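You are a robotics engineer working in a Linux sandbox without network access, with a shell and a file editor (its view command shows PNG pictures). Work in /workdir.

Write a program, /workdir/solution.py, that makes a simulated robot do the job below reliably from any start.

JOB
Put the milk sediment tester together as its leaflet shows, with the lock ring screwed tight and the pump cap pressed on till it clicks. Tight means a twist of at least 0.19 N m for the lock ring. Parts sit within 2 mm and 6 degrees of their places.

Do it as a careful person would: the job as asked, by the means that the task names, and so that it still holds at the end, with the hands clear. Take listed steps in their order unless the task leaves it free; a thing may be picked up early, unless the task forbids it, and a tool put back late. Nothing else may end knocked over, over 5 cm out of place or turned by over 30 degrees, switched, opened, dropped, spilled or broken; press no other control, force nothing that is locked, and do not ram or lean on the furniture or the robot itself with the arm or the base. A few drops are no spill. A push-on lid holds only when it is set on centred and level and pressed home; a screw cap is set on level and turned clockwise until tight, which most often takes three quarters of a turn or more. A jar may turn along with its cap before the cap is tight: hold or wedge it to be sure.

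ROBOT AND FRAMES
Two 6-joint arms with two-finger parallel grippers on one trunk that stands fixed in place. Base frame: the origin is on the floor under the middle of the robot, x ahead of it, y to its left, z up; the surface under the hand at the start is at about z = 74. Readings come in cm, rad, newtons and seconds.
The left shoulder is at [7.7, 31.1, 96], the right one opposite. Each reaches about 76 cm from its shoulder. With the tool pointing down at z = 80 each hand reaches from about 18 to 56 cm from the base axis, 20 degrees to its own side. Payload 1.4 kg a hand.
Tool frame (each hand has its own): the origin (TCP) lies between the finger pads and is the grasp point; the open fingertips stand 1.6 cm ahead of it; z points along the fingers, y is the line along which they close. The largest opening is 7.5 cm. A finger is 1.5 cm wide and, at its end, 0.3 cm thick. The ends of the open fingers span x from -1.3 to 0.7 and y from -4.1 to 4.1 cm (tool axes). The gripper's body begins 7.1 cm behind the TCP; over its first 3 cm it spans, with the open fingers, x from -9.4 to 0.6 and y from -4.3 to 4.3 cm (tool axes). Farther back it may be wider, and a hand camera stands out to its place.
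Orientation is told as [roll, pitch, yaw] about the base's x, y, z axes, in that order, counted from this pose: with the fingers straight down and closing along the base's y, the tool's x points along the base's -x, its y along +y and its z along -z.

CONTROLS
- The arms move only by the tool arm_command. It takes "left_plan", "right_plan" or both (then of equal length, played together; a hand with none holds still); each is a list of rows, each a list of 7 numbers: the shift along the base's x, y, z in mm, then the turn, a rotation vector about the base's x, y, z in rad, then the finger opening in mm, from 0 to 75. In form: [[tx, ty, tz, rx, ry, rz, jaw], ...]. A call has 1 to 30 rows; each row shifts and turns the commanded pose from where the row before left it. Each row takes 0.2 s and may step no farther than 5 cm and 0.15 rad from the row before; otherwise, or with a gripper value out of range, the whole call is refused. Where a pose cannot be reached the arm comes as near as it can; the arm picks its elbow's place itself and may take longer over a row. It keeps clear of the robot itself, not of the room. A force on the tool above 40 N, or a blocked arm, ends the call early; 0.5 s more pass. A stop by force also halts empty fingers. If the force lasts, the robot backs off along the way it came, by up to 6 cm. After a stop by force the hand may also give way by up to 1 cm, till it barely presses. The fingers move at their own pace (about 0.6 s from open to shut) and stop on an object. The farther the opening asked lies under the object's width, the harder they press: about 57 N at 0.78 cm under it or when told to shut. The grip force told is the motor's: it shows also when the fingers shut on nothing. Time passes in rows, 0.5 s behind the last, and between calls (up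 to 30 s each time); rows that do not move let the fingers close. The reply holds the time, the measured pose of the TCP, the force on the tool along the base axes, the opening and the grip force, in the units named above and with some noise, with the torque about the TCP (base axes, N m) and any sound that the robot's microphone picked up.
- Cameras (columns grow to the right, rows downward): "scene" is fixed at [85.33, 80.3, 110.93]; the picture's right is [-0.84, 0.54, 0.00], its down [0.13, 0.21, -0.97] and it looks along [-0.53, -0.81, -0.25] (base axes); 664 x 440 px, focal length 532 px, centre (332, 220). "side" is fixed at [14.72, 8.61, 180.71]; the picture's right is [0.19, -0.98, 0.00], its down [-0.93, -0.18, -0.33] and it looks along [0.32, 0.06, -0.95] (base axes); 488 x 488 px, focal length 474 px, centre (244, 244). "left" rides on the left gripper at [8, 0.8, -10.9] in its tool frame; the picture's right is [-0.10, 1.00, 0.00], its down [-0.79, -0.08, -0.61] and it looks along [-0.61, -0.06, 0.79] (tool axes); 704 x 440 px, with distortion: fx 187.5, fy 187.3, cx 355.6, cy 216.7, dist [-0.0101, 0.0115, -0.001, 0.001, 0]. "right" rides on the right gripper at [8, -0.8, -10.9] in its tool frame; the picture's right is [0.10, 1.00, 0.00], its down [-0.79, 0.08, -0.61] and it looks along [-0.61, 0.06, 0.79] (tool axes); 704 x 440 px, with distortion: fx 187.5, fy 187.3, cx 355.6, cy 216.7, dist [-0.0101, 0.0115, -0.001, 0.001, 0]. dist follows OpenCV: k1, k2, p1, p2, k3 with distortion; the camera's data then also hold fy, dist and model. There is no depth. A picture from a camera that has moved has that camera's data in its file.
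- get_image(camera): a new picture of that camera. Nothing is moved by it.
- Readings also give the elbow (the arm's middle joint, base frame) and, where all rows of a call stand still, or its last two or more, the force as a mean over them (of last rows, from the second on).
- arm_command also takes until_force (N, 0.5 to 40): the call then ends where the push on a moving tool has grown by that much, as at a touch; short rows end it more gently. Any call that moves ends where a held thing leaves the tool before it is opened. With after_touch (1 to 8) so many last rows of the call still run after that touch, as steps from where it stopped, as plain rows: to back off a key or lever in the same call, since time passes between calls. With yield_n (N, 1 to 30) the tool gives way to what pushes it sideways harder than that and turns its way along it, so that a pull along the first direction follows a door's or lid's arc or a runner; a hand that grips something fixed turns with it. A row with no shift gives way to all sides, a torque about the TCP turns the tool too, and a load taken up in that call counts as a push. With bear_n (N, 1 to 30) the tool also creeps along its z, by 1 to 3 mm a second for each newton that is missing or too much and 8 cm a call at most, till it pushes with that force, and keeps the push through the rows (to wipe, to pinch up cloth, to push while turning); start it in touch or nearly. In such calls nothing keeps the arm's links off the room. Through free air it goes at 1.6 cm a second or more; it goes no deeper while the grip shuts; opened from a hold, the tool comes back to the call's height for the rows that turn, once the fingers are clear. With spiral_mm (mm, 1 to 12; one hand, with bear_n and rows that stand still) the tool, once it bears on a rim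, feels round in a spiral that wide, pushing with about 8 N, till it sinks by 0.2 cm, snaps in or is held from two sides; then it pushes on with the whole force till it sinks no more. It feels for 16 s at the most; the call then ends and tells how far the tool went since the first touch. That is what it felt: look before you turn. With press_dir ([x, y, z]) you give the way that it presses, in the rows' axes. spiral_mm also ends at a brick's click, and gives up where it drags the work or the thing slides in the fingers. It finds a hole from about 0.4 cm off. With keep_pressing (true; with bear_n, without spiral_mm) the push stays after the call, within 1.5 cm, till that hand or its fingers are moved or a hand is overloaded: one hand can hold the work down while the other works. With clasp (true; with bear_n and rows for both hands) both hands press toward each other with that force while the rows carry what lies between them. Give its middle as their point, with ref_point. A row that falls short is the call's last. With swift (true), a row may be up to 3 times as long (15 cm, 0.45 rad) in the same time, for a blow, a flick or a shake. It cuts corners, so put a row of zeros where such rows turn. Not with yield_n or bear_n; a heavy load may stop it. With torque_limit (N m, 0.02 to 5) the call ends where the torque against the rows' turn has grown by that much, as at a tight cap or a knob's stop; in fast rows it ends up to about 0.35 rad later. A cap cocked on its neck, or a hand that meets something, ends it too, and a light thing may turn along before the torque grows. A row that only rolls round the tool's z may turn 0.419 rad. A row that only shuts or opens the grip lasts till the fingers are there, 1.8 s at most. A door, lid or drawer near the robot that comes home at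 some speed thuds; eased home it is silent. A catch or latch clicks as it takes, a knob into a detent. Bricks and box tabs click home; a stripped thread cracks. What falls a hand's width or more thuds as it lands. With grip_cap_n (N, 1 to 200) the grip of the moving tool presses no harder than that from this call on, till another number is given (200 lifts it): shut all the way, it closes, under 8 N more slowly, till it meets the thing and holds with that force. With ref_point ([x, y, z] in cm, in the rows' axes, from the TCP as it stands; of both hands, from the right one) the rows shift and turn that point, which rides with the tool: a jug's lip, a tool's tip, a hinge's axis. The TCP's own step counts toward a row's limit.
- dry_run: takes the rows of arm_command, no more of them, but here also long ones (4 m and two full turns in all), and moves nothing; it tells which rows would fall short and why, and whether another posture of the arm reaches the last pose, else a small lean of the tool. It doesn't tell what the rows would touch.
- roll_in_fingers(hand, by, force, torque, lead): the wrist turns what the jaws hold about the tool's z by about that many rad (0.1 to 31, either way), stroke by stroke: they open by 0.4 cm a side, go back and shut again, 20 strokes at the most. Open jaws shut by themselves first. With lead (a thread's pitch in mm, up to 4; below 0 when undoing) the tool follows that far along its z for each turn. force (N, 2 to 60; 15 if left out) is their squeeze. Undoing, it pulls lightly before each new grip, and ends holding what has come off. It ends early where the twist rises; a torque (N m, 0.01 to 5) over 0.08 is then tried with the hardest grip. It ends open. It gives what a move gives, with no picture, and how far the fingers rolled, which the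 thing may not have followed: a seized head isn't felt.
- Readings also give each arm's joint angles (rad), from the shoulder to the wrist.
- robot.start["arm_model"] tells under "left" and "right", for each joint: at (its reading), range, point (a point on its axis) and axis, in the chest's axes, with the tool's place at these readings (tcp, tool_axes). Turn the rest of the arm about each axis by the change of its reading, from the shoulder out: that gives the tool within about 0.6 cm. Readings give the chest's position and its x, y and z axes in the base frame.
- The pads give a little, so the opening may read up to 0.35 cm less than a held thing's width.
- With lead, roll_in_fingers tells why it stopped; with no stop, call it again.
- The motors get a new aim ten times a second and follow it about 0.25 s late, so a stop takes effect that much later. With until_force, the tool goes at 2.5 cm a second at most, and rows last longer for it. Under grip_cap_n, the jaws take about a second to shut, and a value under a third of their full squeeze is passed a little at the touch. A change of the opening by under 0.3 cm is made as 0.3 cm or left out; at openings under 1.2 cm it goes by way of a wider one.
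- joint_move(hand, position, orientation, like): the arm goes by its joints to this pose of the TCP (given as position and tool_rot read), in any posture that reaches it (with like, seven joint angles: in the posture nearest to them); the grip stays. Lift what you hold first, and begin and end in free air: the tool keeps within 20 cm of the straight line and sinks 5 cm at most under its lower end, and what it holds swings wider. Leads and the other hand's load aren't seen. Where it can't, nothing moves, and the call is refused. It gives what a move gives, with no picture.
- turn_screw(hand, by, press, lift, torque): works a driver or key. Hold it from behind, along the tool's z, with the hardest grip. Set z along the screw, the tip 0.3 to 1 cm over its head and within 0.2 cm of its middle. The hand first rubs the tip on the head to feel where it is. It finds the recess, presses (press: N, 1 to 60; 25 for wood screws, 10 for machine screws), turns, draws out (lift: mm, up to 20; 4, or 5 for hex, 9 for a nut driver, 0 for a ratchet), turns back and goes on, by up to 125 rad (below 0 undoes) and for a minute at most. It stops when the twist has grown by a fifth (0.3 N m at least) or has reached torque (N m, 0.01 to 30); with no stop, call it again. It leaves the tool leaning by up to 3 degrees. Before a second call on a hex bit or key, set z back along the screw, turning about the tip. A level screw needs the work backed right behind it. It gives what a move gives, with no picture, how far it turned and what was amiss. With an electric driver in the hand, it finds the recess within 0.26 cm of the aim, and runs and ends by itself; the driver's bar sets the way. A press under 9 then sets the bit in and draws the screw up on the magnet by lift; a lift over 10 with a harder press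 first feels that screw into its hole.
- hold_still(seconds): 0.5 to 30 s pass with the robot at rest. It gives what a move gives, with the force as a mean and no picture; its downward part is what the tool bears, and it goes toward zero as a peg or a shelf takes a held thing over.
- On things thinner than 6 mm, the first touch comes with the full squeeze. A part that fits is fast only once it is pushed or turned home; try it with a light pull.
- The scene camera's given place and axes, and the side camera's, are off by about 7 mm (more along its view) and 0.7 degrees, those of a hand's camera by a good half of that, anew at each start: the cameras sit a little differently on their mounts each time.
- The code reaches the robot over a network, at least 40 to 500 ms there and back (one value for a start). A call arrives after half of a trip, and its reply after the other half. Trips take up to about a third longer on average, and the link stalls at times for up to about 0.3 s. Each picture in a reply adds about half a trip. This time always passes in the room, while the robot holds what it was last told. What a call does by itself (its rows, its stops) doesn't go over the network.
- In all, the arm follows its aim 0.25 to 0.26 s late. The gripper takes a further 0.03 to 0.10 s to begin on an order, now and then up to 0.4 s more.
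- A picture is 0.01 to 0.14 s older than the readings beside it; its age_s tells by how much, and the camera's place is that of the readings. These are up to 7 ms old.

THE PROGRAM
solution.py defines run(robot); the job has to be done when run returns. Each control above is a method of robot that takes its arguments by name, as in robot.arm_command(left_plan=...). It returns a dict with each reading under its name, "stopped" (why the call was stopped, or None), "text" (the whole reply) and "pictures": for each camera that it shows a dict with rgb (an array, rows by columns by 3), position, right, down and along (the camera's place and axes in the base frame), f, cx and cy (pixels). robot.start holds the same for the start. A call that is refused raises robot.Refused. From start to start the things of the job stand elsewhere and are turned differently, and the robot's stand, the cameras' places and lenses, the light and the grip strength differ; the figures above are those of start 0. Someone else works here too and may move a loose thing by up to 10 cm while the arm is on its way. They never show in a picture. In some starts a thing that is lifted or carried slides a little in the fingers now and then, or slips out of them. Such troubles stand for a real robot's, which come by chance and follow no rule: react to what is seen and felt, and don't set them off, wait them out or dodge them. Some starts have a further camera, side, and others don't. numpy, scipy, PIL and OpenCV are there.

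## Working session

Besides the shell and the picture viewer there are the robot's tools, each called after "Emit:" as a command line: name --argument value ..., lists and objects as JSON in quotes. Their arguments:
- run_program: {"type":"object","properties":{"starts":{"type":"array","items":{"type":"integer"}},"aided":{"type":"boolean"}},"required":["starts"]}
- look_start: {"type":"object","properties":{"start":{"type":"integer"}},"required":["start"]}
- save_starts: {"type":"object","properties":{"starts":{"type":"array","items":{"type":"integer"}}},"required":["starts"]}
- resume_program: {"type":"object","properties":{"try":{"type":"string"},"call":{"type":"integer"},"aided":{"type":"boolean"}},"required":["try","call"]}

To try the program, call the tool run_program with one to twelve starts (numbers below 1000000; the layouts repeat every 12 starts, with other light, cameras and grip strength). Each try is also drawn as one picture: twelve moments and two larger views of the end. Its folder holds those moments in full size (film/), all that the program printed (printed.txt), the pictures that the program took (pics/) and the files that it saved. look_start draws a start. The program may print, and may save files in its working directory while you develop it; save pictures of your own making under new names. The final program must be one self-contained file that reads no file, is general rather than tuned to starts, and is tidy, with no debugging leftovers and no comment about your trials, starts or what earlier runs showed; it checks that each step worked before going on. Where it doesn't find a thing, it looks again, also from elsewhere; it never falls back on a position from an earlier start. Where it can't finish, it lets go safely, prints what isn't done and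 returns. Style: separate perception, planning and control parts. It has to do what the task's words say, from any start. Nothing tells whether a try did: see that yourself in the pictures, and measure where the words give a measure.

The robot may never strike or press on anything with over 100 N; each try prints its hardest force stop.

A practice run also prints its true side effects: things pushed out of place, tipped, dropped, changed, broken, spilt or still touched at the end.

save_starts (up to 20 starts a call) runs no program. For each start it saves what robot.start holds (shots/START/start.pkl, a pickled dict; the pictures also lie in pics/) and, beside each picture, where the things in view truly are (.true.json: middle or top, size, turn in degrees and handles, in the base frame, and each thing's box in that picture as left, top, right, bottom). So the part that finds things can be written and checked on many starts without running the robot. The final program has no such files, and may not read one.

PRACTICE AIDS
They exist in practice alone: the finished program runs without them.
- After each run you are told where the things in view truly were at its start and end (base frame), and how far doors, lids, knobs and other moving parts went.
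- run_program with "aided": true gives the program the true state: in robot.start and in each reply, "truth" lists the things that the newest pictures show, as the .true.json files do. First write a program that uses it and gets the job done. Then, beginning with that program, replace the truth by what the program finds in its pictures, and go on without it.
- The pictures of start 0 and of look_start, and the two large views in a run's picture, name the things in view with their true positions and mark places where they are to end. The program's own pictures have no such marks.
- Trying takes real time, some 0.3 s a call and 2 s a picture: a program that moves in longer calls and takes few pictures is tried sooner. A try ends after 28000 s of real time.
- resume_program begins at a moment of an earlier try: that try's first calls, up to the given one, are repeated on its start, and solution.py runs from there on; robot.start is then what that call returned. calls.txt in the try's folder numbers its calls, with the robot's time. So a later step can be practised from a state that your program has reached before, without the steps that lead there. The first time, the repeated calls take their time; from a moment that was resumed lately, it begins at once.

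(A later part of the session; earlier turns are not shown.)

```bash
cd /workdir; cat src/a_head.py src/b_models.py
```

```text
"""Assembles the milk sediment tester with a two-armed robot.

Lengths are in cm and angles in rad, in a frame in which the bench top is level at z = BENCH.

  Models      shapes of the parts, the tester's foot and the gripper
  Perception  self-calibration of the arms, finding the parts, measuring their poses
  Planning    kinematics, clearances, choice of grasps and paths
  Control     guarded moves, picking, fitting, screwing, pressing, and the job's sequence
"""
import dataclasses
import functools
import itertools

import cv2
import numpy as np
from scipy.sparse.csgraph import dijkstra
from scipy.spatial import ConvexHull
from scipy.spatial.distance import cdist

BENCH = 74.0
HANDS = ("left", "right")
UP = np.array([0.0, 0.0, 1.0])
TOOL_DOWN = np.diag([-1.0, 1.0, -1.0])
deg = np.radians
norm = np.linalg.norm


def unit(v):
    return v / np.maximum(norm(v, axis=-1, keepdims=True), 1e-12)


def rot(vector):
    return cv2.Rodrigues(np.asarray(vector, float))[0]


def rot_vector(R):
    v = np.array([R[2, 1] - R[1, 2], R[0, 2] - R[2, 0], R[1, 0] - R[0, 1]]) / 2
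    s, c = norm(v), (np.trace(R) - 1) / 2
    if c < -0.99:
        return cv2.Rodrigues(R)[0].ravel()
    return v * (np.arctan2(s, c) / s if s > 1e-9 else 1.0)


def rot_between(a, b):
    """The least rotation that takes the unit vector a to b."""
    v = np.cross(a, b)
    if norm(v) < 1e-9:
        return np.eye(3) if a @ b > 0 else rot(np.pi * unit(np.cross(a, [0.3, 1.0, 0.1])))
    return rot(unit(v) * np.arctan2(norm(v), a @ b))


def angle_between(a, b):
    return np.arctan2(norm(np.cross(a, b)), a @ b)


def orthonormal(M):
    u, _, vt = np.linalg.svd(M)
    return u @ vt


def axis_rot(k, angle):
    """The rotation about axis k (0, 1, 2 for x, y, z), for one angle or an array of them."""
    c, s, i, j = np.cos(angle), np.sin(angle), (k + 1) % 3, (k + 2) % 3
    R = np.zeros(np.shape(angle) + (3, 3))
    R[..., k, k], R[..., i, i], R[..., j, j], R[..., j, i], R[..., i, j] = 1, c, c, s, -s
    return R


def tool_axes(heading, tilt, lean=0.0):
    """Tool axes with the fingers tilted from straight down toward heading, and leaning sideways."""
    return axis_rot(2, heading) @ axis_rot(1, -tilt) @ axis_rot(0, lean) @ TOOL_DOWN


def heading_of(v):
    return np.arctan2(v[..., 1], v[..., 0])


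def level(heading):
    """The horizontal unit vector with this heading."""
    return axis_rot(2, heading)[..., 0]


def wrapped(angle):
    return (angle + np.pi) % (2 * np.pi) - np.pi


def combinations(*values):
    """Every combination of the given values, as one flat array for each of them."""
    return [a.ravel() for a in np.meshgrid(*values, indexing="ij")]


def lattice(reach, step, axes=np.eye(3)):
    ticks = np.arange(-round(reach / step), round(reach / step) + 1) * step
    return np.array(combinations(*[ticks] * len(axes))).T @ np.asarray(axes)


def times(R, v):
    return (R @ np.asarray(v, float)[..., None])[..., 0]


class Pose:
    """A rigid transform, or an array of them."""

    def __init__(self, p=(0, 0, 0), R=np.eye(3)):
        self.p, self.R = np.array(p, float), np.array(R, float)

    def __matmul__(self, other):
        return Pose(self.p + times(self.R, other.p), self.R @ other.R)

    def __getitem__(self, index):
        return Pose(self.p[index], self.R[index])

    @property
    def inverse(self):
        return Pose(-self.p @ self.R, self.R.T)

    @property
    def axis(self):
        return self.R[..., 2]

    def apply(self, X):
        if self.R.ndim == 2:
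            return np.asarray(X) @ self.R.T + self.p
        return X @ self.R.swapaxes(1, 2) + self.p[:, None]

    def local(self, X):
        return (np.asarray(X) - self.p) @ self.R

    def shifted(self, shift):
        return Pose(self.p + shift, self.R)

    def turned(self, R, about):
        return Pose(about + times(R, self.p - about), R @ self.R)

    def stepped(self, step):
        return Pose(self.p + step[:3], rot(step[3:]) @ self.R)

    def minus(self, other):
        """The step (shift, rotation vector) that leads from other to this pose."""
        return np.r_[self.p - other.p, rot_vector(self.R @ other.R.T)]


class Failure(Exception):
    """A step that did not work out."""


# ======================================================================================
# Models
# ======================================================================================

STEP, DARK_LINE = 0, 1  # kinds of edges in a picture


def edge_rows(points, tangents, kind=STEP, weight=1.0, label=0):
    """Edge samples as rows of point, tangent, kind, weight and label."""
    n = len(points)
    return np.c_[points, np.broadcast_to(tangents, (n, 3)), np.tile([kind, weight, label], (n, 1))]


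def line_edge(a, b, spacing, **how):
    a, b = np.asarray(a, float), np.asarray(b, float)
    n = max(2, int(norm(b - a) / spacing))
    return edge_rows(a + (b - a) * ((np.arange(n) + 0.5) / n)[:, None], unit(b - a), **how)


def circle_edge(centre, u, v, radius, spacing, **how):
    n = int(np.clip(2 * np.pi * radius / spacing, 10, 120))
    t = (np.arange(n) * 2 * np.pi / n)[:, None]
    return edge_rows(centre + radius * (np.cos(t) * u + np.sin(t) * v), np.cos(t) * v - np.sin(t) * u, **how)


def grazing_normals(eye, point, direction, radius):
    """Normals of a cylinder along its two outlines, as seen from the eye."""
    d = eye - point
    d = d - (d @ direction) * direction
    c = radius / max(norm(d), 1e-9)
    if c >= 1:
        return []
    u = unit(d)
    return [c * u + s * np.sqrt(1 - c * c) * np.cross(direction, u) for s in (1, -1)]


def outside(excess):
    """Signed distance from a box, given how far a point lies beyond each pair of its faces."""
    return norm(excess.clip(min=0), axis=-1) + excess.max(-1).clip(max=0)


class Convex:
    """A convex solid that may hide things from a camera."""

    def __init__(self, corners):
        self.planes = np.unique(ConvexHull(corners).equations.round(6), axis=0)

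    def hides(self, X, eye, margin=0.0):
        start = X @ self.planes[:, :3].T + self.planes[:, 3] - margin
        rate = (eye - X) @ self.planes[:, :3].T
        t = -start / np.where(np.abs(rate) < 1e-9, 1e-9, rate)
        enter = np.where(rate < 0, t, 0).max(1).clip(min=0)
        leave = np.where(rate >= 0, t, 1).min(1).clip(max=1)
        return enter < leave


def box_corners(low, high):
    return np.array(list(itertools.product(*zip(low, high))), float)


class Turned:
    """A body of revolution about its z axis, with its foot at z = 0.

    outline: its opaque cross-section as (r, z) corners; circles: (r, z, weight) of its rims;
    walls: (r, z0, z1, weight) of its outer walls; marks: (r, z) of printed rings; ball: (r, z).
    """
    CELL = 0.025

    def __init__(self, outline, circles, walls, marks=(), ball=None):
        self.outline, self.circles, self.walls = np.array(outline, float), circles, walls
        self.marks, self.ball = marks, ball
        self.radius = self.outline[:, 0].max()
        self.height = max(self.outline[:, 1].max(), max(w[2] for w in walls), sum(ball or (0,)))
        self.drums = [w[:3] for w in walls]
        grid = np.zeros((int(self.height / self.CELL) + 6, int(self.radius / self.CELL) + 6), np.uint8)
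        cv2.fillPoly(grid, [np.round(self.outline / self.CELL + [0, 2]).astype(np.int32)], 1)
        if ball:
            cv2.circle(grid, (0, round(ball[1] / self.CELL) + 2), round(ball[0] / self.CELL), 1, -1)
        self.solid = cv2.erode(grid, np.ones((3, 3), np.uint8)).astype(bool)

    def hides(self, X, eye):
        centre, reach = UP * self.height / 2, np.hypot(self.radius, self.height / 2)
        ray = unit(eye - X)
        middle = ((centre - X) * ray).sum(1)
        half = np.sqrt((reach ** 2 - ((centre - X) ** 2).sum(1) + middle ** 2).clip(min=0))
        near, far = (middle - half).clip(min=0.06), np.minimum(middle + half, norm(eye - X, axis=1))
        hidden, test = np.zeros(len(X), bool), np.flatnonzero(far > near)
        if len(test):
            t = near[test, None] + (far - near)[test, None] * np.linspace(0, 1, 48) ** 1.5
            P = X[test, None] + t[..., None] * ray[test, None]
            i = np.round(P[..., 2] / self.CELL + 2).astype(int).clip(0, self.solid.shape[0] - 1)
            j = np.round(np.hypot(P[..., 0], P[..., 1]) / self.CELL).astype(int).clip(0, self.solid.shape[1] - 1)
            hidden[test] = self.solid[i, j].any(1)
        return hidden

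    def gap(self, X):
        """Distance of points from the body, taken as solid within its walls."""
        r, z = np.hypot(X[..., 0], X[..., 1]), X[..., 2]
        gaps = [outside(np.stack([r - radius, np.maximum(z0 - z, z - z1)], -1)) for radius, z0, z1 in self.drums]
        if self.ball:
            gaps.append(np.hypot(r, z - self.ball[1]) - self.ball[0])
        return np.min(gaps, 0)

    def edges(self, eye, spacing):
        ex, ey = np.eye(3)[:2]
        rows = [circle_edge(UP * z, ex, ey, r, spacing, weight=w, label=k) for k, (r, z, w) in enumerate(self.circles)]
        rows += [circle_edge(UP * z, ex, ey, r, spacing, kind=DARK_LINE, label=20 + k) for k, (r, z) in enumerate(self.marks)]
        for k, (r, z0, z1, w) in enumerate(self.walls):
            rows += [line_edge(r * n + UP * z0, r * n + UP * z1, spacing, weight=w, label=40 + k)
                     for n in grazing_normals(eye, np.zeros(3), UP, r)]
        if self.ball:
            r, centre = self.ball[0], UP * self.ball[1]
            c, R = min(r / norm(eye - centre), 0.99), rot_between(UP, unit(eye - centre))
            rows.append(circle_edge(centre + c * r * R[:, 2], R[:, 0], R[:, 1], r * np.sqrt(1 - c * c), spacing, label=60))
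        rows = np.vstack(rows)
        return rows[~self.hides(rows[:, :3], eye)]


class Block:
    """A box with rounded edges, standing on z = 0, centred on the z axis."""

    def __init__(self, size, rounding, creases, foot=1.0):
        self.half, self.rounding, self.creases, self.foot = np.array(size) / 2, rounding, creases, foot
        self.centre = UP * size[2] / 2
        inner = self.half - 0.3 * rounding - 0.03
        self.solid = Convex(box_corners(self.centre - inner, self.centre + inner))

    def hides(self, X, eye):
        return self.solid.hides(X, eye)

    def gap(self, X):
        return outside(np.abs(X - self.centre) - self.half)

    def edges(self, eye, spacing):
        rows, core, axes = [], self.half - self.rounding, np.eye(3)
        for k, si, sj in itertools.product(range(3), (1, -1), (1, -1)):
            a, b, along = si * axes[(k + 1) % 3], sj * axes[(k + 2) % 3], axes[k]
            middle = self.centre + (a + b) * core
            normals = [n for n in grazing_normals(eye, middle, along, self.rounding) if n @ a >= 0 and n @ b >= 0]
            weight = self.foot if (a + b)[2] < 0 else 1.0
            label = k + 3 * int((a + b)[2] < 0)
            if not normals and self.creases and min((eye - middle) @ a, (eye - middle) @ b) > 0:
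                normals, weight, label = [unit(a + b)], self.creases, label + 6
            for n in normals:
                point, length = middle + self.rounding * n, core[k] - 0.2
                if length > 0.3:
                    rows.append(line_edge(point - length * along, point + length * along, spacing, weight=weight, label=label))
        return np.vstack(rows) if rows else np.zeros((0, 9))


class Group:
    """Several shapes, each at its own offset."""

    def __init__(self, *members):
        self.members = [(shape, np.array(offset, float)) for shape, offset in members]

    def hides(self, X, eye, but=None):
        hidden = np.zeros(len(X), bool)
        for k, (shape, offset) in enumerate(self.members):
            if k != but:
                hidden |= shape.hides(X - offset, eye - offset)
        return hidden

    def gap(self, X):
        return np.min([shape.gap(X - offset) for shape, offset in self.members], 0)

    def edges(self, eye, spacing):
        parts = []
        for k, (shape, offset) in enumerate(self.members):
            rows = shape.edges(eye - offset, spacing)
            rows[:, :3] += offset
            rows[:, 8] += 100 * k
            parts.append(rows[~self.hides(rows[:, :3], eye, but=k)])
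        return np.vstack(parts)


def tube(inner, outer, height):
    return [(inner, 0), (outer, 0), (outer, height), (inner, height)]


def plain_disc(radius, height, foot=0.6):
    return Turned(tube(0, radius, height), [(radius, height, 1), (radius, 0, foot)], [(radius, 0, height, 1)])


# The tester's foot, with x toward the leaflet, and the tray that stands beside it.
NECK_TOP = 7.0
NECK = Turned(tube(1.6, 2.33, 2.4), [(2.34, 2.4, 1), (1.58, 2.4, 1)], [(2.33, 0.2, 2.2, 0.7)])
FOOT = Group((Block((11.85, 13.8, 0.83), 0.1, 0.25, 0.4), (0, 0, 0)),
             (Block((8.18, 8.18, 3.58), 0.6, 0, 0.7), (0, 0, 0.83)),
             (NECK, (0, 0, 4.6)))
POST = Turned(tube(0, 1.1, 1.6), [(1.1, 0, 0.3)], [(1.1, 0, 1.6, 0.7)])
CUP = Turned(tube(1.5, 2.0, 1.6), [(2.0, 1.6, 0.5), (1.5, 1.6, 0.5)], [(2.0, 0, 1.6, 0.7)])
TRAY = Group((Block((21, 8.05, 0.65), 0.08, 0.5, 0.7), (0, 0, 0.03)),
             (POST, (-7, 0, 0.6)), (POST, (0, 0, 0.6)), (CUP, (7, 0, 0.6)))
TRAY_BESIDE_FOOT = Pose((-2, 14, 0))
LEAFLET_WIDTH = 44

INSERT = Turned([(0.5, 0), (1.55, 0), (1.55, 1.2), (2.25, 1.2), (2.25, 2.3), (1.8, 2.3), (1.8, 1.9), (0.5, 1.9)],
                [(2.24, 2.3, 1), (1.83, 2.27, 0.6), (2.25, 1.2, 1), (1.55, 0.03, 0.7), (0.5, 1.9, 0.5), (0.5, 0, 0.5)],
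                [(2.24, 1.2, 2.3, 1), (1.55, 0, 1.2, 1)])
SIEVE = plain_disc(1.73, 1.0)
SEAL = Turned(tube(1.8, 2.25, 1.4), [(2.24, 1.36, 1), (1.8, 1.38, 0.7), (2.24, 0.04, 1), (1.8, 0.04, 1)], [(2.25, 0, 1.4, 1)])
PAD = plain_disc(1.7, 0.4)
BARREL = Turned([(1.3, 0), (1.65, 0), (1.65, 0.3), (2.25, 0.3), (2.25, 0.65), (1.3, 0.65)],
                [(2.24, 0.65, 1), (1.3, 0.66, 0.8), (2.23, 0.34, 0.5), (1.65, 0, 0.4), (1.87, 9.98, 0.7)],
                [(2.25, 0.3, 0.65, 1), (1.87, 1.0, 10, 0.6)],
                marks=[(1.88, 3.87 + 1.5 * k) for k in range(4)])
LOCK = Turned([(2.4, 0), (2.88, 0), (2.88, 4.5), (1.96, 4.5), (1.96, 4.0), (2.4, 4.0)],
              [(2.85, 4.5, 1), (1.95, 4.5, 1), (2.88, 0.03, 1), (2.42, 0, 0.5)], [(2.89, 0, 4.3, 1)])
CAP = Turned([(1.95, 0), (2.43, 0), (2.43, 2.0), (0.8, 2.0), (0.8, 3.5), (0, 3.5), (0, 1.2), (1.95, 1.2)],
             [(2.43, 0, 1), (2.42, 2.0, 0.8), (1.97, 0, 0.3)], [(2.42, 0, 2.0, 1)], ball=(2.45, 5.63))


@dataclasses.dataclass
class Grip:
    """How a part is held."""
    width: float
    force: float  # N
    depth: float  # of the part's axis in the fingers
    low: float  # how far down on the part the fingertips reach
    angle: float  # the best one between the fingers and the part's axis, in degrees
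    low_inverted: float = None  # like low, for a part that may come to stand on its head


@dataclasses.dataclass
class Gate:
    """A narrow place on a part's way down: own (a height on the part) passes height on its mate, and depth more."""
    mate: object
    height: float
    depth: float
    play: float = 0.07
    own: float = 0.0


def beads(*knots):
    """Overlapping spheres (x, y, z, r) along a line through the given ones."""
    rows = [np.array(knots[0], float)[None]]
    for a, b in zip(np.array(knots, float), np.array(knots[1:], float)):
        n = int(np.ceil(norm(b[:3] - a[:3]) / (0.35 + 0.6 * (a[3] + b[3]))))
        rows.append(np.linspace(a, b, n + 1)[1:])
    return np.vstack(rows)


class Gripper:
    """The hand at one opening, in its tool frame."""
    CORNER = np.array([0.6, 0.0, 1.6])  # of a fingertip, on the side of the camera
    OUTLINE = ([(0.6, 0.29, 1.5), (0.6, 0.51, 0.3), (0.6, 0.67, -0.7), (0.6, 1.0, -1.7), (0.6, 2.22, -4.6)],
               [(-0.6, 0.02, 1.5), (-1.23, 0.01, 0.8), (-1.98, 0.03, 0), (-4.68, 0.21, -3)],
               [(0.6, 0.06, 1.6), (0.6, 0.18, 1.6)])  # of a finger: its outer edge, its inner edge and its tip
    FINGER = np.vstack([beads((0.48, 0, 1.48, 0.12), (0.3, 0, -0.7, 0.3), (-0.6, 0, -5.6, 1.2), (-8.2, 0, -5.9, 1.2)),
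                        beads((0, 0, 1.48, 0.12), (-0.6, 0, 1.48, 0.12), (-2.4, 0, -0.8, 0.3), (-5.6, 0, -4.2, 0.8)),
                        beads((-0.8, 0, 0, 0.25), (-3.0, 0, -4.0, 0.9))])
    BODY = np.vstack([*(beads((-0.9, y, -8.3, 1.5), (-7.9, y, -8.3, 1.5)) for y in (-3, 0, 3)),
                      beads((-4.4, 0, -12, 3), (-4.4, 0, -17, 3)),
                      beads((0, 0, -12, 0.7), (7, 0, -12, 0.7)), [(8.7, 0, -11.8, 1.7)]])

    def __init__(self, opening):
        self.half = h = opening / 2
        tip = box_corners((-0.65, 0, 1.55), (0.6, 0.28, 1.6))
        neck = box_corners((-2.7, 0.05, -0.75), (0.6, 0.68, -0.7))
        root = [(-5.5, 0.2, -3.7), *box_corners((-9.2, 0.2, -7), (0.6, 2.5, -5.2))]
        self.pieces = [Convex((np.array(piece) + (0, h, 0)) * (1, side, 1)) for piece in ([*tip, *neck], [*neck, *root]) for side in (1, -1)]
        self.pieces += [Convex(box_corners((-9.4, -4.6, -9.5), (0.7, 4.6, -5.7))), Convex(box_corners((-7.3, -3, -22), (-1.5, 3, -9)))]
        finger = self.FINGER + np.outer(h + self.FINGER[:, 3], (0, 1, 0, 0))
        self.spheres = np.vstack([finger, finger * (1, -1, 1, 1), self.BODY])
        self.spheres[:, 3] += np.minimum(0.07 * norm(self.spheres[:, [0, 2]] - (0, 1.6), axis=1), 0.8)

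    def hides(self, X, eye, margin=0.1):
        return np.any([piece.hides(X, eye, margin) for piece in self.pieces], 0)

    def edges(self, eye, spacing):
        """The fingers' outline as the hand's own camera sees it."""
        lines = [(np.array(line) + (0, self.half, 0)) * (1, side, 1) for line in self.OUTLINE for side in (1, -1)]
        return np.vstack([line_edge(a, b, spacing) for line in lines for a, b in zip(line, line[1:])])


class Arm:
    """Kinematics of one arm: a swivel, three parallel hinges, a sideways hinge and a roll."""
    STIFFNESS = np.array([80, 80, 80, 10, 10, 10.0])  # N m per rad

    def __init__(self, model, chest):
        used = [0, 1, 3, 4, 5, 6]
        at, point = np.array(model["at"])[used], np.array(model["point"])[used] + chest
        self.limits = np.array(model["range"])[used]
        self.base = point[0] * (1, 1, 0)
        tool = Pose(np.array(model["tcp"]) + chest, orthonormal(np.array(model["tool_axes"]).T))
        wrist = point[5] + ((point[4] - point[5]) @ tool.axis) * tool.axis
        self.wrist_in_tool = tool.local(wrist)
        chain = np.array([((p - self.base) @ level(heading_of(wrist - self.base)), p[2]) for p in (*point[1:4], wrist)])
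        self.shoulder, links = chain[0], np.diff(chain, axis=0)
        self.lengths = norm(links, axis=1)
        self.slants = wrapped(np.arctan2(*links.T) - np.cumsum(at[1:4]))

    def joint_points(self, q):
        """Shoulder, elbow, the wrist's hinge and the wrist's middle."""
        angles = np.cumsum(q[..., 1:4], -1) + self.slants
        links = self.lengths[:, None] * np.stack([np.sin(angles), np.cos(angles)], -1)
        chain = self.shoulder + np.concatenate([0 * links[..., :1, :], np.cumsum(links, -2)], -2)
        return self.base + chain[..., :1] * level(q[..., :1]) + chain[..., 1:] * UP

    def hinge_axes(self, q):
        return axis_rot(2, q[..., 0]) @ axis_rot(1, q[..., 1:4].sum(-1) - np.pi)

    def forward(self, q):
        R = self.hinge_axes(q) @ axis_rot(0, np.pi / 2 - q[..., 4]) @ axis_rot(2, -q[..., 5]) @ TOOL_DOWN
        return Pose(self.joint_points(q)[..., 3, :] - times(R, self.wrist_in_tool), R)

    def inverse(self, pose):
        """Joint angles for the pose, with the elbow up; out of reach they have the arm stretched."""
        wrist = pose.p + times(pose.R, self.wrist_in_tool) - self.base
        swivel = heading_of(wrist)
        M = axis_rot(2, -swivel) @ pose.R @ TOOL_DOWN
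        pitch = np.arctan2(M[..., 0, 2], M[..., 2, 2]) + np.pi
        upper, fore, last = self.lengths
        r = np.hypot(wrist[..., 0], wrist[..., 1]) - self.shoulder[0] - last * np.sin(pitch + self.slants[2])
        z = wrist[..., 2] - self.shoulder[1] - last * np.cos(pitch + self.slants[2])
        bend = np.arccos(((r * r + z * z - upper ** 2 - fore ** 2) / (2 * upper * fore)).clip(-1, 1))
        lift = np.arctan2(r, z) - np.arctan2(fore * np.sin(bend), upper + fore * np.cos(bend))
        second, third = lift - self.slants[0], lift + bend - self.slants[1]
        return np.stack([swivel, second, third - second, pitch - third,
                         np.pi / 2 + np.arcsin(M[..., 1, 2].clip(-1, 1)), -np.arctan2(M[..., 1, 0], M[..., 1, 1])], -1)

    def leeway(self, q):
        """How far the joints are from their nearest limit; the elbow must stay well bent."""
        to_limits = np.minimum(q - self.limits[:, 0], self.limits[:, 1] - q).min(-1)
        return np.minimum(to_limits, 0.5 * (q[..., 2] - deg(28)))

    def axes(self, q):
        """The joints' axes and a point on each."""
        hinge, points = self.hinge_axes(q), self.joint_points(q)
        axes = np.stack([UP + 0 * hinge[..., 0], *[hinge[..., 1]] * 3, -hinge[..., 0], self.forward(q).axis], -2)
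        return axes, np.concatenate([self.base + 0 * points[..., :1, :], points, points[..., 3:, :]], -2)

    def jacobian(self, q, point):
        axes, through = self.axes(q)
        return np.vstack([np.cross(axes, point - through).T, axes.T])

    def weight_torques(self, q):
        """Roughly what the arm's own weight asks of each joint, in N m."""
        (axes, at), tool = self.axes(q), self.forward(q)
        masses = [(1.0, at[..., 1:3, :].mean(-2), 1), (1.0, at[..., 2:4, :].mean(-2), 2), (0.4, at[..., 3, :], 2),
                  (0.4, at[..., 4, :], 4), (0.7, tool.p + times(tool.R, (-4, 0, -10)), 5)]
        return sum(0.098 * mass * (np.cross(UP, middle[..., None, :] - at) * axes).sum(-1) * (np.arange(6) <= last)
                   for mass, middle, last in masses)

    def link_spheres(self, q):
        """Spheres round the forearm and the wrist's motors: their middles and radii."""
        _, elbow, hinge, wrist = np.moveaxis(self.joint_points(q), -2, 0)
        outward = self.hinge_axes(q)[..., 0]
        middles = [elbow + t * (hinge - elbow) for t in (0, 0.25, 0.5, 0.75, 1)] + [wrist + 3 * outward, wrist + 6 * outward]
        return np.stack(middles, -2), np.array([6, 6, 6, 6, 5.5, 4.2, 4.2])
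```

```bash
cd /workdir; cat src/c_percept.py src/d_calib.py
```

```text
# ======================================================================================
# Perception: pictures and the fitting of shapes to their edges
# ======================================================================================

class Estimate:
    """A pose to be refined, with what was believed of it before."""
    size = 6

    def __init__(self, pose):
        self.pose, self.prior, self.information = pose, None, None

    def believe(self, shift, turn, pose=None):
        """Take pose (else the present one) as a prior, with these deviations per world axis."""
        self.prior = pose or self.pose
        self.information = np.diag(np.r_[np.broadcast_to(shift, 3), np.broadcast_to(turn, 3)] ** -2.0)
        return self

    def error(self):
        return self.pose.minus(self.prior)

    def step(self, delta):
        self.pose = self.pose.stepped(delta)


class Body(Estimate):
    def __init__(self, shape, pose):
        super().__init__(pose)
        self.shape = shape

    def hides(self, X, eye):
        return self.shape.hides(self.pose.local(X), self.pose.local(eye))

    def gap(self, X):
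        return self.shape.gap(self.pose.local(X))


class View(Estimate):
    """A picture with the pose of its camera (x right, y down, z along)."""
    blockers = ()

    def __init__(self, picture):
        axes = orthonormal(np.array([picture["right"], picture["down"], picture["along"]], float).T)
        super().__init__(Pose(picture["position"], axes))
        self.rgb = np.ascontiguousarray(picture["rgb"], np.uint8)
        self.focal = np.array([picture["f"], picture.get("fy", picture["f"])], float)
        self.centre = np.array([picture["cx"], picture["cy"]], float)
        self.dist = np.array(picture.get("dist", np.zeros(5)), float)

    def image(self):
        return self.rgb.astype(np.float32)

    def field(self):
        return edge_field(self.image, 0.9)

    def bench_colour(self):
        X = lattice(1, 0.05, [(14, 0, 0), (0, 36, 0)]) + (47, -4, BENCH)
        colours = self.sample(self.project(X[self.sees(X)]), method=cv2.INTER_LINEAR) if self.sees(X).any() else self.image[0]
        green = colours[:, 1] > 1.05 * np.maximum(colours[:, 0], colours[:, 2])
        return np.median(colours[green] if green.sum() > 20 else colours, 0) + 1

    def project(self, X):
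        P = self.pose.local(X)
        z = np.maximum(P[..., 2], 0.05)
        x, y = P[..., 0] / z, P[..., 1] / z
        k1, k2, p1, p2, k3 = self.dist
        r2 = np.minimum(x * x + y * y, 5.0)
        k = 1 + r2 * (k1 + r2 * (k2 + r2 * k3))
        u = x * k + 2 * p1 * x * y + p2 * (r2 + 2 * x * x)
        v = y * k + 2 * p2 * x * y + p1 * (r2 + 2 * y * y)
        return np.stack([u, v], -1) * self.focal + self.centre

    def normalised(self, pixels):
        K = np.array([[self.focal[0], 0, self.centre[0]], [0, self.focal[1], self.centre[1]], [0, 0, 1]])
        points = np.asarray(pixels, float).reshape(-1, 1, 2)
        return cv2.undistortPointsIter(points, K, self.dist, None, None, (3, 30, 1e-9)).reshape(-1, 2)

    def frames(self, X, border=4):
        uv, (rows, columns) = self.project(X), self.rgb.shape[:2]
        inside = (uv > border).all(-1) & (uv < [columns - 1 - border, rows - 1 - border]).all(-1)
        return inside & (self.pose.local(X)[..., 2] > 1.0)

    def sees(self, X, scene=()):
        """Which points lie in the picture and are hidden neither by a hand nor by the scene."""
        seen = self.frames(X)
        for thing in [*self.blockers, *scene]:
            if seen.any():
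                seen[seen] = ~thing.hides(X[seen], self.pose.p)
        return seen

    def pixel_size(self, X):
        return max(self.pose.local(X)[2], 0.4 * norm(X - self.pose.p)) / self.focal[0]

    def sample(self, uv, image=None, method=cv2.INTER_CUBIC):
        image = self.image if image is None else image
        flat = uv.reshape(-1, 2).clip(-99, 9999).astype(np.float32)
        grid = np.r_[flat, np.zeros((-len(flat) % 256, 2), np.float32)].reshape(-1, 256, 2)
        values = cv2.remap(image, grid, None, method, borderMode=cv2.BORDER_REPLICATE)
        return values.reshape(grid.shape[0] * 256, -1)[:len(flat)].reshape(*uv.shape[:-1], -1)


def edge_field(image, blur, faint=0.16):
    """Per pixel the direction of the edge as (cos 2a, sin 2a), fading to zero where there is none."""
    smooth = cv2.GaussianBlur(np.sqrt(image.clip(min=0) + 10), (0, 0), blur)
    gx, gy = cv2.Sobel(smooth, -1, 1, 0, scale=0.125), cv2.Sobel(smooth, -1, 0, 1, scale=0.125)
    xx, yy, xy = (gx * gx).sum(2), (gy * gy).sum(2), (gx * gy).sum(2)
    energy = xx + yy + 1e-9
    gain = 1 / (energy + faint * np.sqrt(energy) + faint ** 2 / 2)
    return np.dstack([(xx - yy) * gain, 2 * xy * gain])


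class Outline:
    """The edges of a body that a view should show."""

    def __init__(self, view, body, scene=(), spacing=2.0):
        eye = body.pose.local(view.pose.p)
        rows = body.shape.edges(eye, spacing * view.pixel_size(body.pose.p))
        if len(rows):
            rows = rows[view.sees(body.pose.apply(rows[:, :3]), [b for b in scene if b is not body])]
        self.view, self.body = view, body
        self.points, self.tangents, self.kind, self.weight, self.label = rows[:, :3], rows[:, 3:6], *rows[:, 6:].T

    def place(self):
        """The samples in the world, their pixels and their normals in the picture."""
        X = self.body.pose.apply(self.points)
        uv = self.view.project(X)
        t = unit(self.view.project(X + 0.01 * self.tangents @ self.body.pose.R.T) - uv)
        return X, uv, np.c_[t[:, 1], -t[:, 0]]

    def support(self, shifts=None):
        """Sum of the picture's agreement with the samples, for each shift of the body, and its most."""
        shifts = np.zeros((1, 3)) if shifts is None else shifts
        if not len(self.points):
            return np.zeros(len(shifts)), 0.0
        X, _, n = self.place()
        field = self.view.sample(self.view.project(X + shifts[:, None]), self.view.field, cv2.INTER_LINEAR)
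        wanted = np.c_[n[:, 0] ** 2 - n[:, 1] ** 2, 2 * n[:, 0] * n[:, 1]] * self.weight[:, None]
        return (field * wanted).sum((1, 2)), self.weight.sum()

    def search(self, reach):
        """Look across each sample, up to reach pixels, for the picture's edge."""
        _, uv, n = self.place()
        s = np.arange(-reach - 3.0, reach + 3.01, 0.5)
        along = np.c_[-n[:, 1], n[:, 0]]
        pixels = uv[:, None, None] + s[:, None, None] * n[:, None, None] + np.array([-1, 0, 1])[:, None] * along[:, None, None]
        profile = self.view.sample(pixels).mean(2)
        x = np.arange(-4, 5) * 0.5
        bell = np.exp(-x * x / (2 * 0.65 ** 2))
        slope = x * bell / (x * x * bell).sum()
        trough = (x * x - (x * x * bell).sum() / bell.sum()) * bell
        windows = np.lib.stride_tricks.sliding_window_view(profile, 9, axis=1)
        response = np.where(self.kind[:, None] == DARK_LINE,
                            (windows.mean(2) @ (4 * trough / np.abs(trough).sum())).clip(min=0),
                            norm(windows @ slope, axis=2))
        s, before, here, after = s[5:-5], response[:, :-2], response[:, 1:-1], response[:, 2:]
        peak = (here >= before) & (here > after)
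        merit = peak * np.sqrt(here) * np.exp(-0.5 * (s / (0.6 * reach + 0.3)) ** 2)
        i, k = np.arange(len(uv)), merit.argmax(1)
        bend = np.minimum(before[i, k] - 2 * here[i, k] + after[i, k], -1e-6)
        offset = s[k] + 0.25 * ((before[i, k] - after[i, k]) / bend).clip(-1, 1)
        strength = here[i, k] * peak[i, k]
        self.found = uv + offset[:, None] * n
        self.trust = self.weight * strength ** 2 / (strength ** 2 + 9.0 ** 2)
        self.scale = 0.3 * reach + 0.05

    def misses(self):
        _, uv, n = self.place()
        return ((self.found - uv) * n).sum(1)

    def linearise(self):
        X, uv, n = self.place()
        miss = ((self.found - uv) * n).sum(1)
        a = np.stack([((self.view.project(X + 0.01 * e) - uv) * n).sum(1) for e in np.eye(3)], 1) / 0.01
        w = np.sqrt(self.trust / (1 + (miss / self.scale) ** 2) ** 2) / 0.6
        J = np.c_[a, np.cross(X - self.body.pose.p, a), -a, -np.cross(X - self.view.pose.p, a)] * w[:, None]
        return [self.body, self.view], J.T @ J, -J.T @ (miss * w)


def solve_step(free, factors):
    """One Gauss-Newton step on the free estimates; gives the covariance of each."""
    ends = np.cumsum([e.size for e in free])
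    span = {id(e): np.arange(end - e.size, end) for e, end in zip(free, ends)}
    H, g = 1e-4 * np.eye(ends[-1]), np.zeros(ends[-1])
    for e in free:
        if e.information is not None:
            H[np.ix_(span[id(e)], span[id(e)])] += e.information
            g[span[id(e)]] += e.information @ e.error()
    for factor in factors:
        members, Hf, gf = factor.linearise()
        index = np.concatenate([span.get(id(e), np.full(e.size, -1)) for e in members])
        own = np.flatnonzero(index >= 0)
        H[np.ix_(index[own], index[own])] += Hf[np.ix_(own, own)]
        g[index[own]] += gf[own]
    covariance = np.linalg.inv(H)
    delta = -covariance @ g
    for e in free:
        e.step(delta[span[id(e)]])
        e.covariance = covariance[np.ix_(span[id(e)], span[id(e)])]


def fit(views, bodies, free, reaches=(3, 2, 1.5), scene=(), factors=()):
    """Move the free views and bodies until the bodies' edges lie on those in the pictures."""
    scene = [*bodies, *(b for b in scene if b not in bodies)]
    outlines = []
    for k, reach in enumerate(reaches):
        if k == 0 or reaches[k - 1] > 2:
            outlines = [Outline(v, b, scene) for v in views for b in bodies]
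            outlines = [o for o in outlines if len(o.points) > 3]
        for outline in outlines:
            outline.search(reach)
        for _ in range(3):
            solve_step(free, [*outlines, *factors])
    return outlines


def agreement(views, body, scene=(), shifts=None):
    """How well the pictures bear out a body's edges (about 0 to 0.8), and on how many samples."""
    results = [Outline(v, body, scene, 3.0).support(shifts) for v in views]
    count = sum(r[1] for r in results)
    score = sum(r[0] for r in results) / (count + 5.0)
    return (score[0] if shifts is None else score), count


# ======================================================================================
# Perception: landmarks, and the calibration of the arms by them
# ======================================================================================

class ArmErrors(Estimate):
    """How an arm truly stands, given its readings: offsets of the joints, the tool and the base, and sag."""
    size = 20
    USUAL = np.r_[np.zeros(6), 0.0007, 0.0002, 0.006, np.zeros(11)]
    SPREAD = np.r_[0.008, 0.006, 0.006, 0.05, 0.03, 0.05, 0.0005, 0.0006, 0.003, 0.004, 0.002, [0.08] * 3, [0.004] * 3, [0.25] * 3]
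    PLAY = np.array([0.001, 0.0007, 0.0007, 0.001, 0.0012, 0.0012])  # what no calibration explains

    def __init__(self, arm, mount):
        self.arm, self.mount = arm, mount
        self.values = self.prior = self.USUAL
        self.information = np.diag(self.SPREAD ** -2.0)
        self.last_joints = self.last_play = np.zeros(6)
        home = Pose(arm.base + (25, 0, 96), TOOL_DOWN)  # here the readings are about right whatever the offsets
        self.base_shift = np.c_[-arm.jacobian(arm.inverse(home), home.p)[:3], np.zeros((3, 11)), np.eye(3)]

    def error(self):
        return self.values - self.prior

    def step(self, delta):
        self.values = self.values + delta

    @property
    def tool_offset(self):
        return Pose(self.values[11:14], rot(self.values[14:17]))

    def bend(self, q, with_play=True):
        nearness = np.exp(-0.5 * (norm(q - self.last_joints, axis=-1, keepdims=True) / 0.3) ** 2) if with_play else 0
        return self.values[:6] + np.r_[0, self.values[6:11]] * self.arm.weight_torques(q) + nearness * self.last_play

    def tool(self, q, with_play=True):
        """The true pose of the tool at these joint readings."""
        return self.arm.forward(q + self.bend(q, with_play)).shifted(self.base_shift @ self.values) @ self.tool_offset

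    def readings_for(self, pose):
        q = self.arm.inverse((pose @ self.tool_offset.inverse).shifted(-self.base_shift @ self.values))
        return q - self.bend(q - self.bend(q - self.values[:6]))

    def keep(self):
        """Make the present estimate the prior of the next."""
        self.prior, self.information = self.values, np.linalg.inv(self.covariance)

    def note_play(self, view):
        """Remember by how much a picture found the hand off its calibrated pose."""
        tool = view.pose @ self.mount.inverse
        J = self.arm.jacobian(view.joints, tool.p) * np.repeat([1, 15], 3)[:, None]
        miss = tool.minus(self.tool(view.joints, False)) * np.repeat([1, 15], 3)
        self.last_joints, self.last_play = view.joints, np.linalg.solve(J.T @ J + 4 * np.eye(6), J.T @ miss)


class HandView(View):
    """A picture from a hand's camera, posed by the arm's readings. It ties the camera to the arm."""

    def __init__(self, picture, errors, joints, gripper, others):
        super().__init__(picture)
        self.errors, self.joints, self.gripper, self.others = errors, joints, gripper, others
        self.pose = errors.tool(joints) @ errors.mount
        self.firmness = 1.0  # less where a load may bend the arm

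    def features(self):
        return features(self)

    @property
    def tool(self):
        return self.pose @ self.errors.mount.inverse

    @property
    def blockers(self):
        return [Body(self.gripper, self.tool), *self.others]

    def linearise(self):
        errors, q = self.errors, self.joints
        tool = errors.tool(q, False)
        camera = tool @ errors.mount
        Jq = errors.arm.jacobian(q + errors.values[:6], camera.p - errors.base_shift @ errors.values)
        Jt = np.block([[tool.R, np.cross(tool.R.T, camera.p - tool.p).T], [np.zeros((3, 3)), tool.R]])
        J = np.c_[np.eye(6), -Jq, -(Jq * errors.arm.weight_torques(q))[:, 1:], -Jt, np.zeros((6, 3))]
        J[:3, 6:] -= errors.base_shift
        W = np.linalg.inv((Jq * errors.PLAY ** 2) @ Jq.T + np.diag(np.repeat([0.025, 0.0006], 3) ** 2))
        miss = self.pose.minus(camera)
        W = self.firmness * W / np.sqrt(1 + miss @ W @ miss / 40)
        return [self, errors], J.T @ W @ J, J.T @ W @ miss


def camera_mount(shots):
    """The camera's pose in the tool frame, from where it sees the fingers. shots: (picture, tool, opening)."""
    views, fingers = [View(picture) for picture, _, _ in shots], Body(None, Pose()).believe(0.4, 0.005)
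    shifts = lattice(1.2, 0.15)
    merit = -0.02 * (shifts ** 2).sum(1)
    for view, (_, tool, opening) in zip(views, shots):
        view.pose, fingers.shape = tool.inverse @ view.pose, Gripper(opening)
        merit += agreement([view], fingers, shifts=shifts)[0] / len(shots)
    fingers.pose = Pose(shifts[merit.argmax()])
    for reach in (3, 2, 1.5):
        outlines = []
        for view, (_, _, opening) in zip(views, shots):
            fingers.shape = Gripper(opening)
            outlines.append(Outline(view, fingers))
            outlines[-1].search(reach)
        for _ in range(3):
            solve_step([fingers], outlines)
    return fingers.pose.inverse @ views[0].pose


def features(view, scale=300.0):
    """Rays and descriptors of the picture's distinctive spots, leaving out those on the hands.

    The wide picture is first mapped stereographically, so that a spot looks alike all over it.
    """
    def rays_at(pixels):
        a = (pixels - (400, 310)) / (2 * scale)
        r2 = (a * a).sum(-1, keepdims=True)
        return np.concatenate([2 * a, 1 - r2], -1) / (1 + r2)

    X = view.pose.apply(60 * rays_at(np.stack(np.meshgrid(np.arange(800), np.arange(620)), -1).reshape(-1, 2)))
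    grey = view.sample(view.project(X), cv2.cvtColor(view.rgb, cv2.COLOR_RGB2GRAY)).reshape(620, 800)
    keys, descriptors = cv2.SIFT_create(2500, contrastThreshold=0.012).detectAndCompute(grey, None)
    if not keys:
        return np.zeros((0, 3)), np.zeros((0, 128), np.float32)
    rays = rays_at(np.array([k.pt for k in keys]) - 0.25)
    X = view.pose.apply(60 * rays)
    free = view.frames(X, 8) & ~np.any([b.shape.hides(b.pose.local(X), b.pose.local(view.pose.p), 0.6) for b in view.blockers], 0)
    return rays[free], np.sqrt(descriptors / descriptors.sum(1, keepdims=True))[free]


class Matches:
    """Spots of the room that two views share: the rays to each must lie in one plane with both cameras."""
    NOISE = 0.0025  # rad

    def __init__(self, first, second, tolerance):
        self.views, self.tolerance = [first, second], tolerance
        (a, one), (b, other) = first.features, second.features
        self.rays = a[:0], b[:0]
        if min(len(a), len(b)) < 20 or norm(first.pose.p - second.pose.p) < 2:
            return
        alike = one @ other.T
        best, (next_best, top) = alike.argmax(1), np.partition(alike, -2, axis=1)[:, -2:].T
        own = np.flatnonzero((1 - top < 0.62 * (1 - next_best)) & (alike.argmax(0)[best] == np.arange(len(best))))
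        self.rays = a[own], b[best[own]]
        self.select(np.abs(self.misses()[0]) < tolerance)
        if len(self) >= 12 and tolerance > 0.03:
            _, good = cv2.findEssentialMat(*[r[:, :2] / r[:, 2:] for r in self.rays], np.eye(3), cv2.USAC_MAGSAC, 0.999, 0.006)
            self.select(np.zeros(len(self), bool) if good is None else good.ravel() > 0)

    def __len__(self):
        return len(self.rays[0])

    def select(self, which):
        self.rays = self.rays[0][which], self.rays[1][which]

    def misses(self):
        """Angles by which the rays miss each other, and their derivatives by both cameras' poses."""
        a, b = (rays @ view.pose.R.T for rays, view in zip(self.rays, self.views))
        baseline = self.views[1].pose.p - self.views[0].pose.p
        t = unit(baseline)
        ta, tb, ab = np.cross(t, a), np.cross(t, b), np.cross(a, b)
        spread = np.sqrt((ta * ta + tb * tb).sum(1) + 0.01)
        by_shift = (ab - np.outer(ab @ t, t)) / norm(baseline)
        return ab @ t / spread, np.c_[-by_shift, np.cross(tb, a), by_shift, np.cross(b, ta)] / spread[:, None]

    def points(self):
        """Where the spots are, as far as their rays cross clearly."""
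        a, b = (rays @ view.pose.R.T for rays, view in zip(self.rays, self.views))
        across = np.cross(a, b)
        depth = (np.cross(self.views[1].pose.p - self.views[0].pose.p, b) * across).sum(1) / ((across ** 2).sum(1) + 1e-9)
        return (self.views[0].pose.p + depth[:, None] * a)[(norm(across, axis=1) > 0.08) & (np.abs(self.misses()[0]) < 0.004)]

    def linearise(self):
        miss, J = self.misses()
        scale = max(2.5 * np.median(np.abs(miss)), 0.002)
        w = 1 / (1 + (miss / scale) ** 2) ** 2 / (self.NOISE ** 2 + scale ** 2 / 8)
        return self.views, (J.T * w) @ J, (J.T * w) @ miss
```

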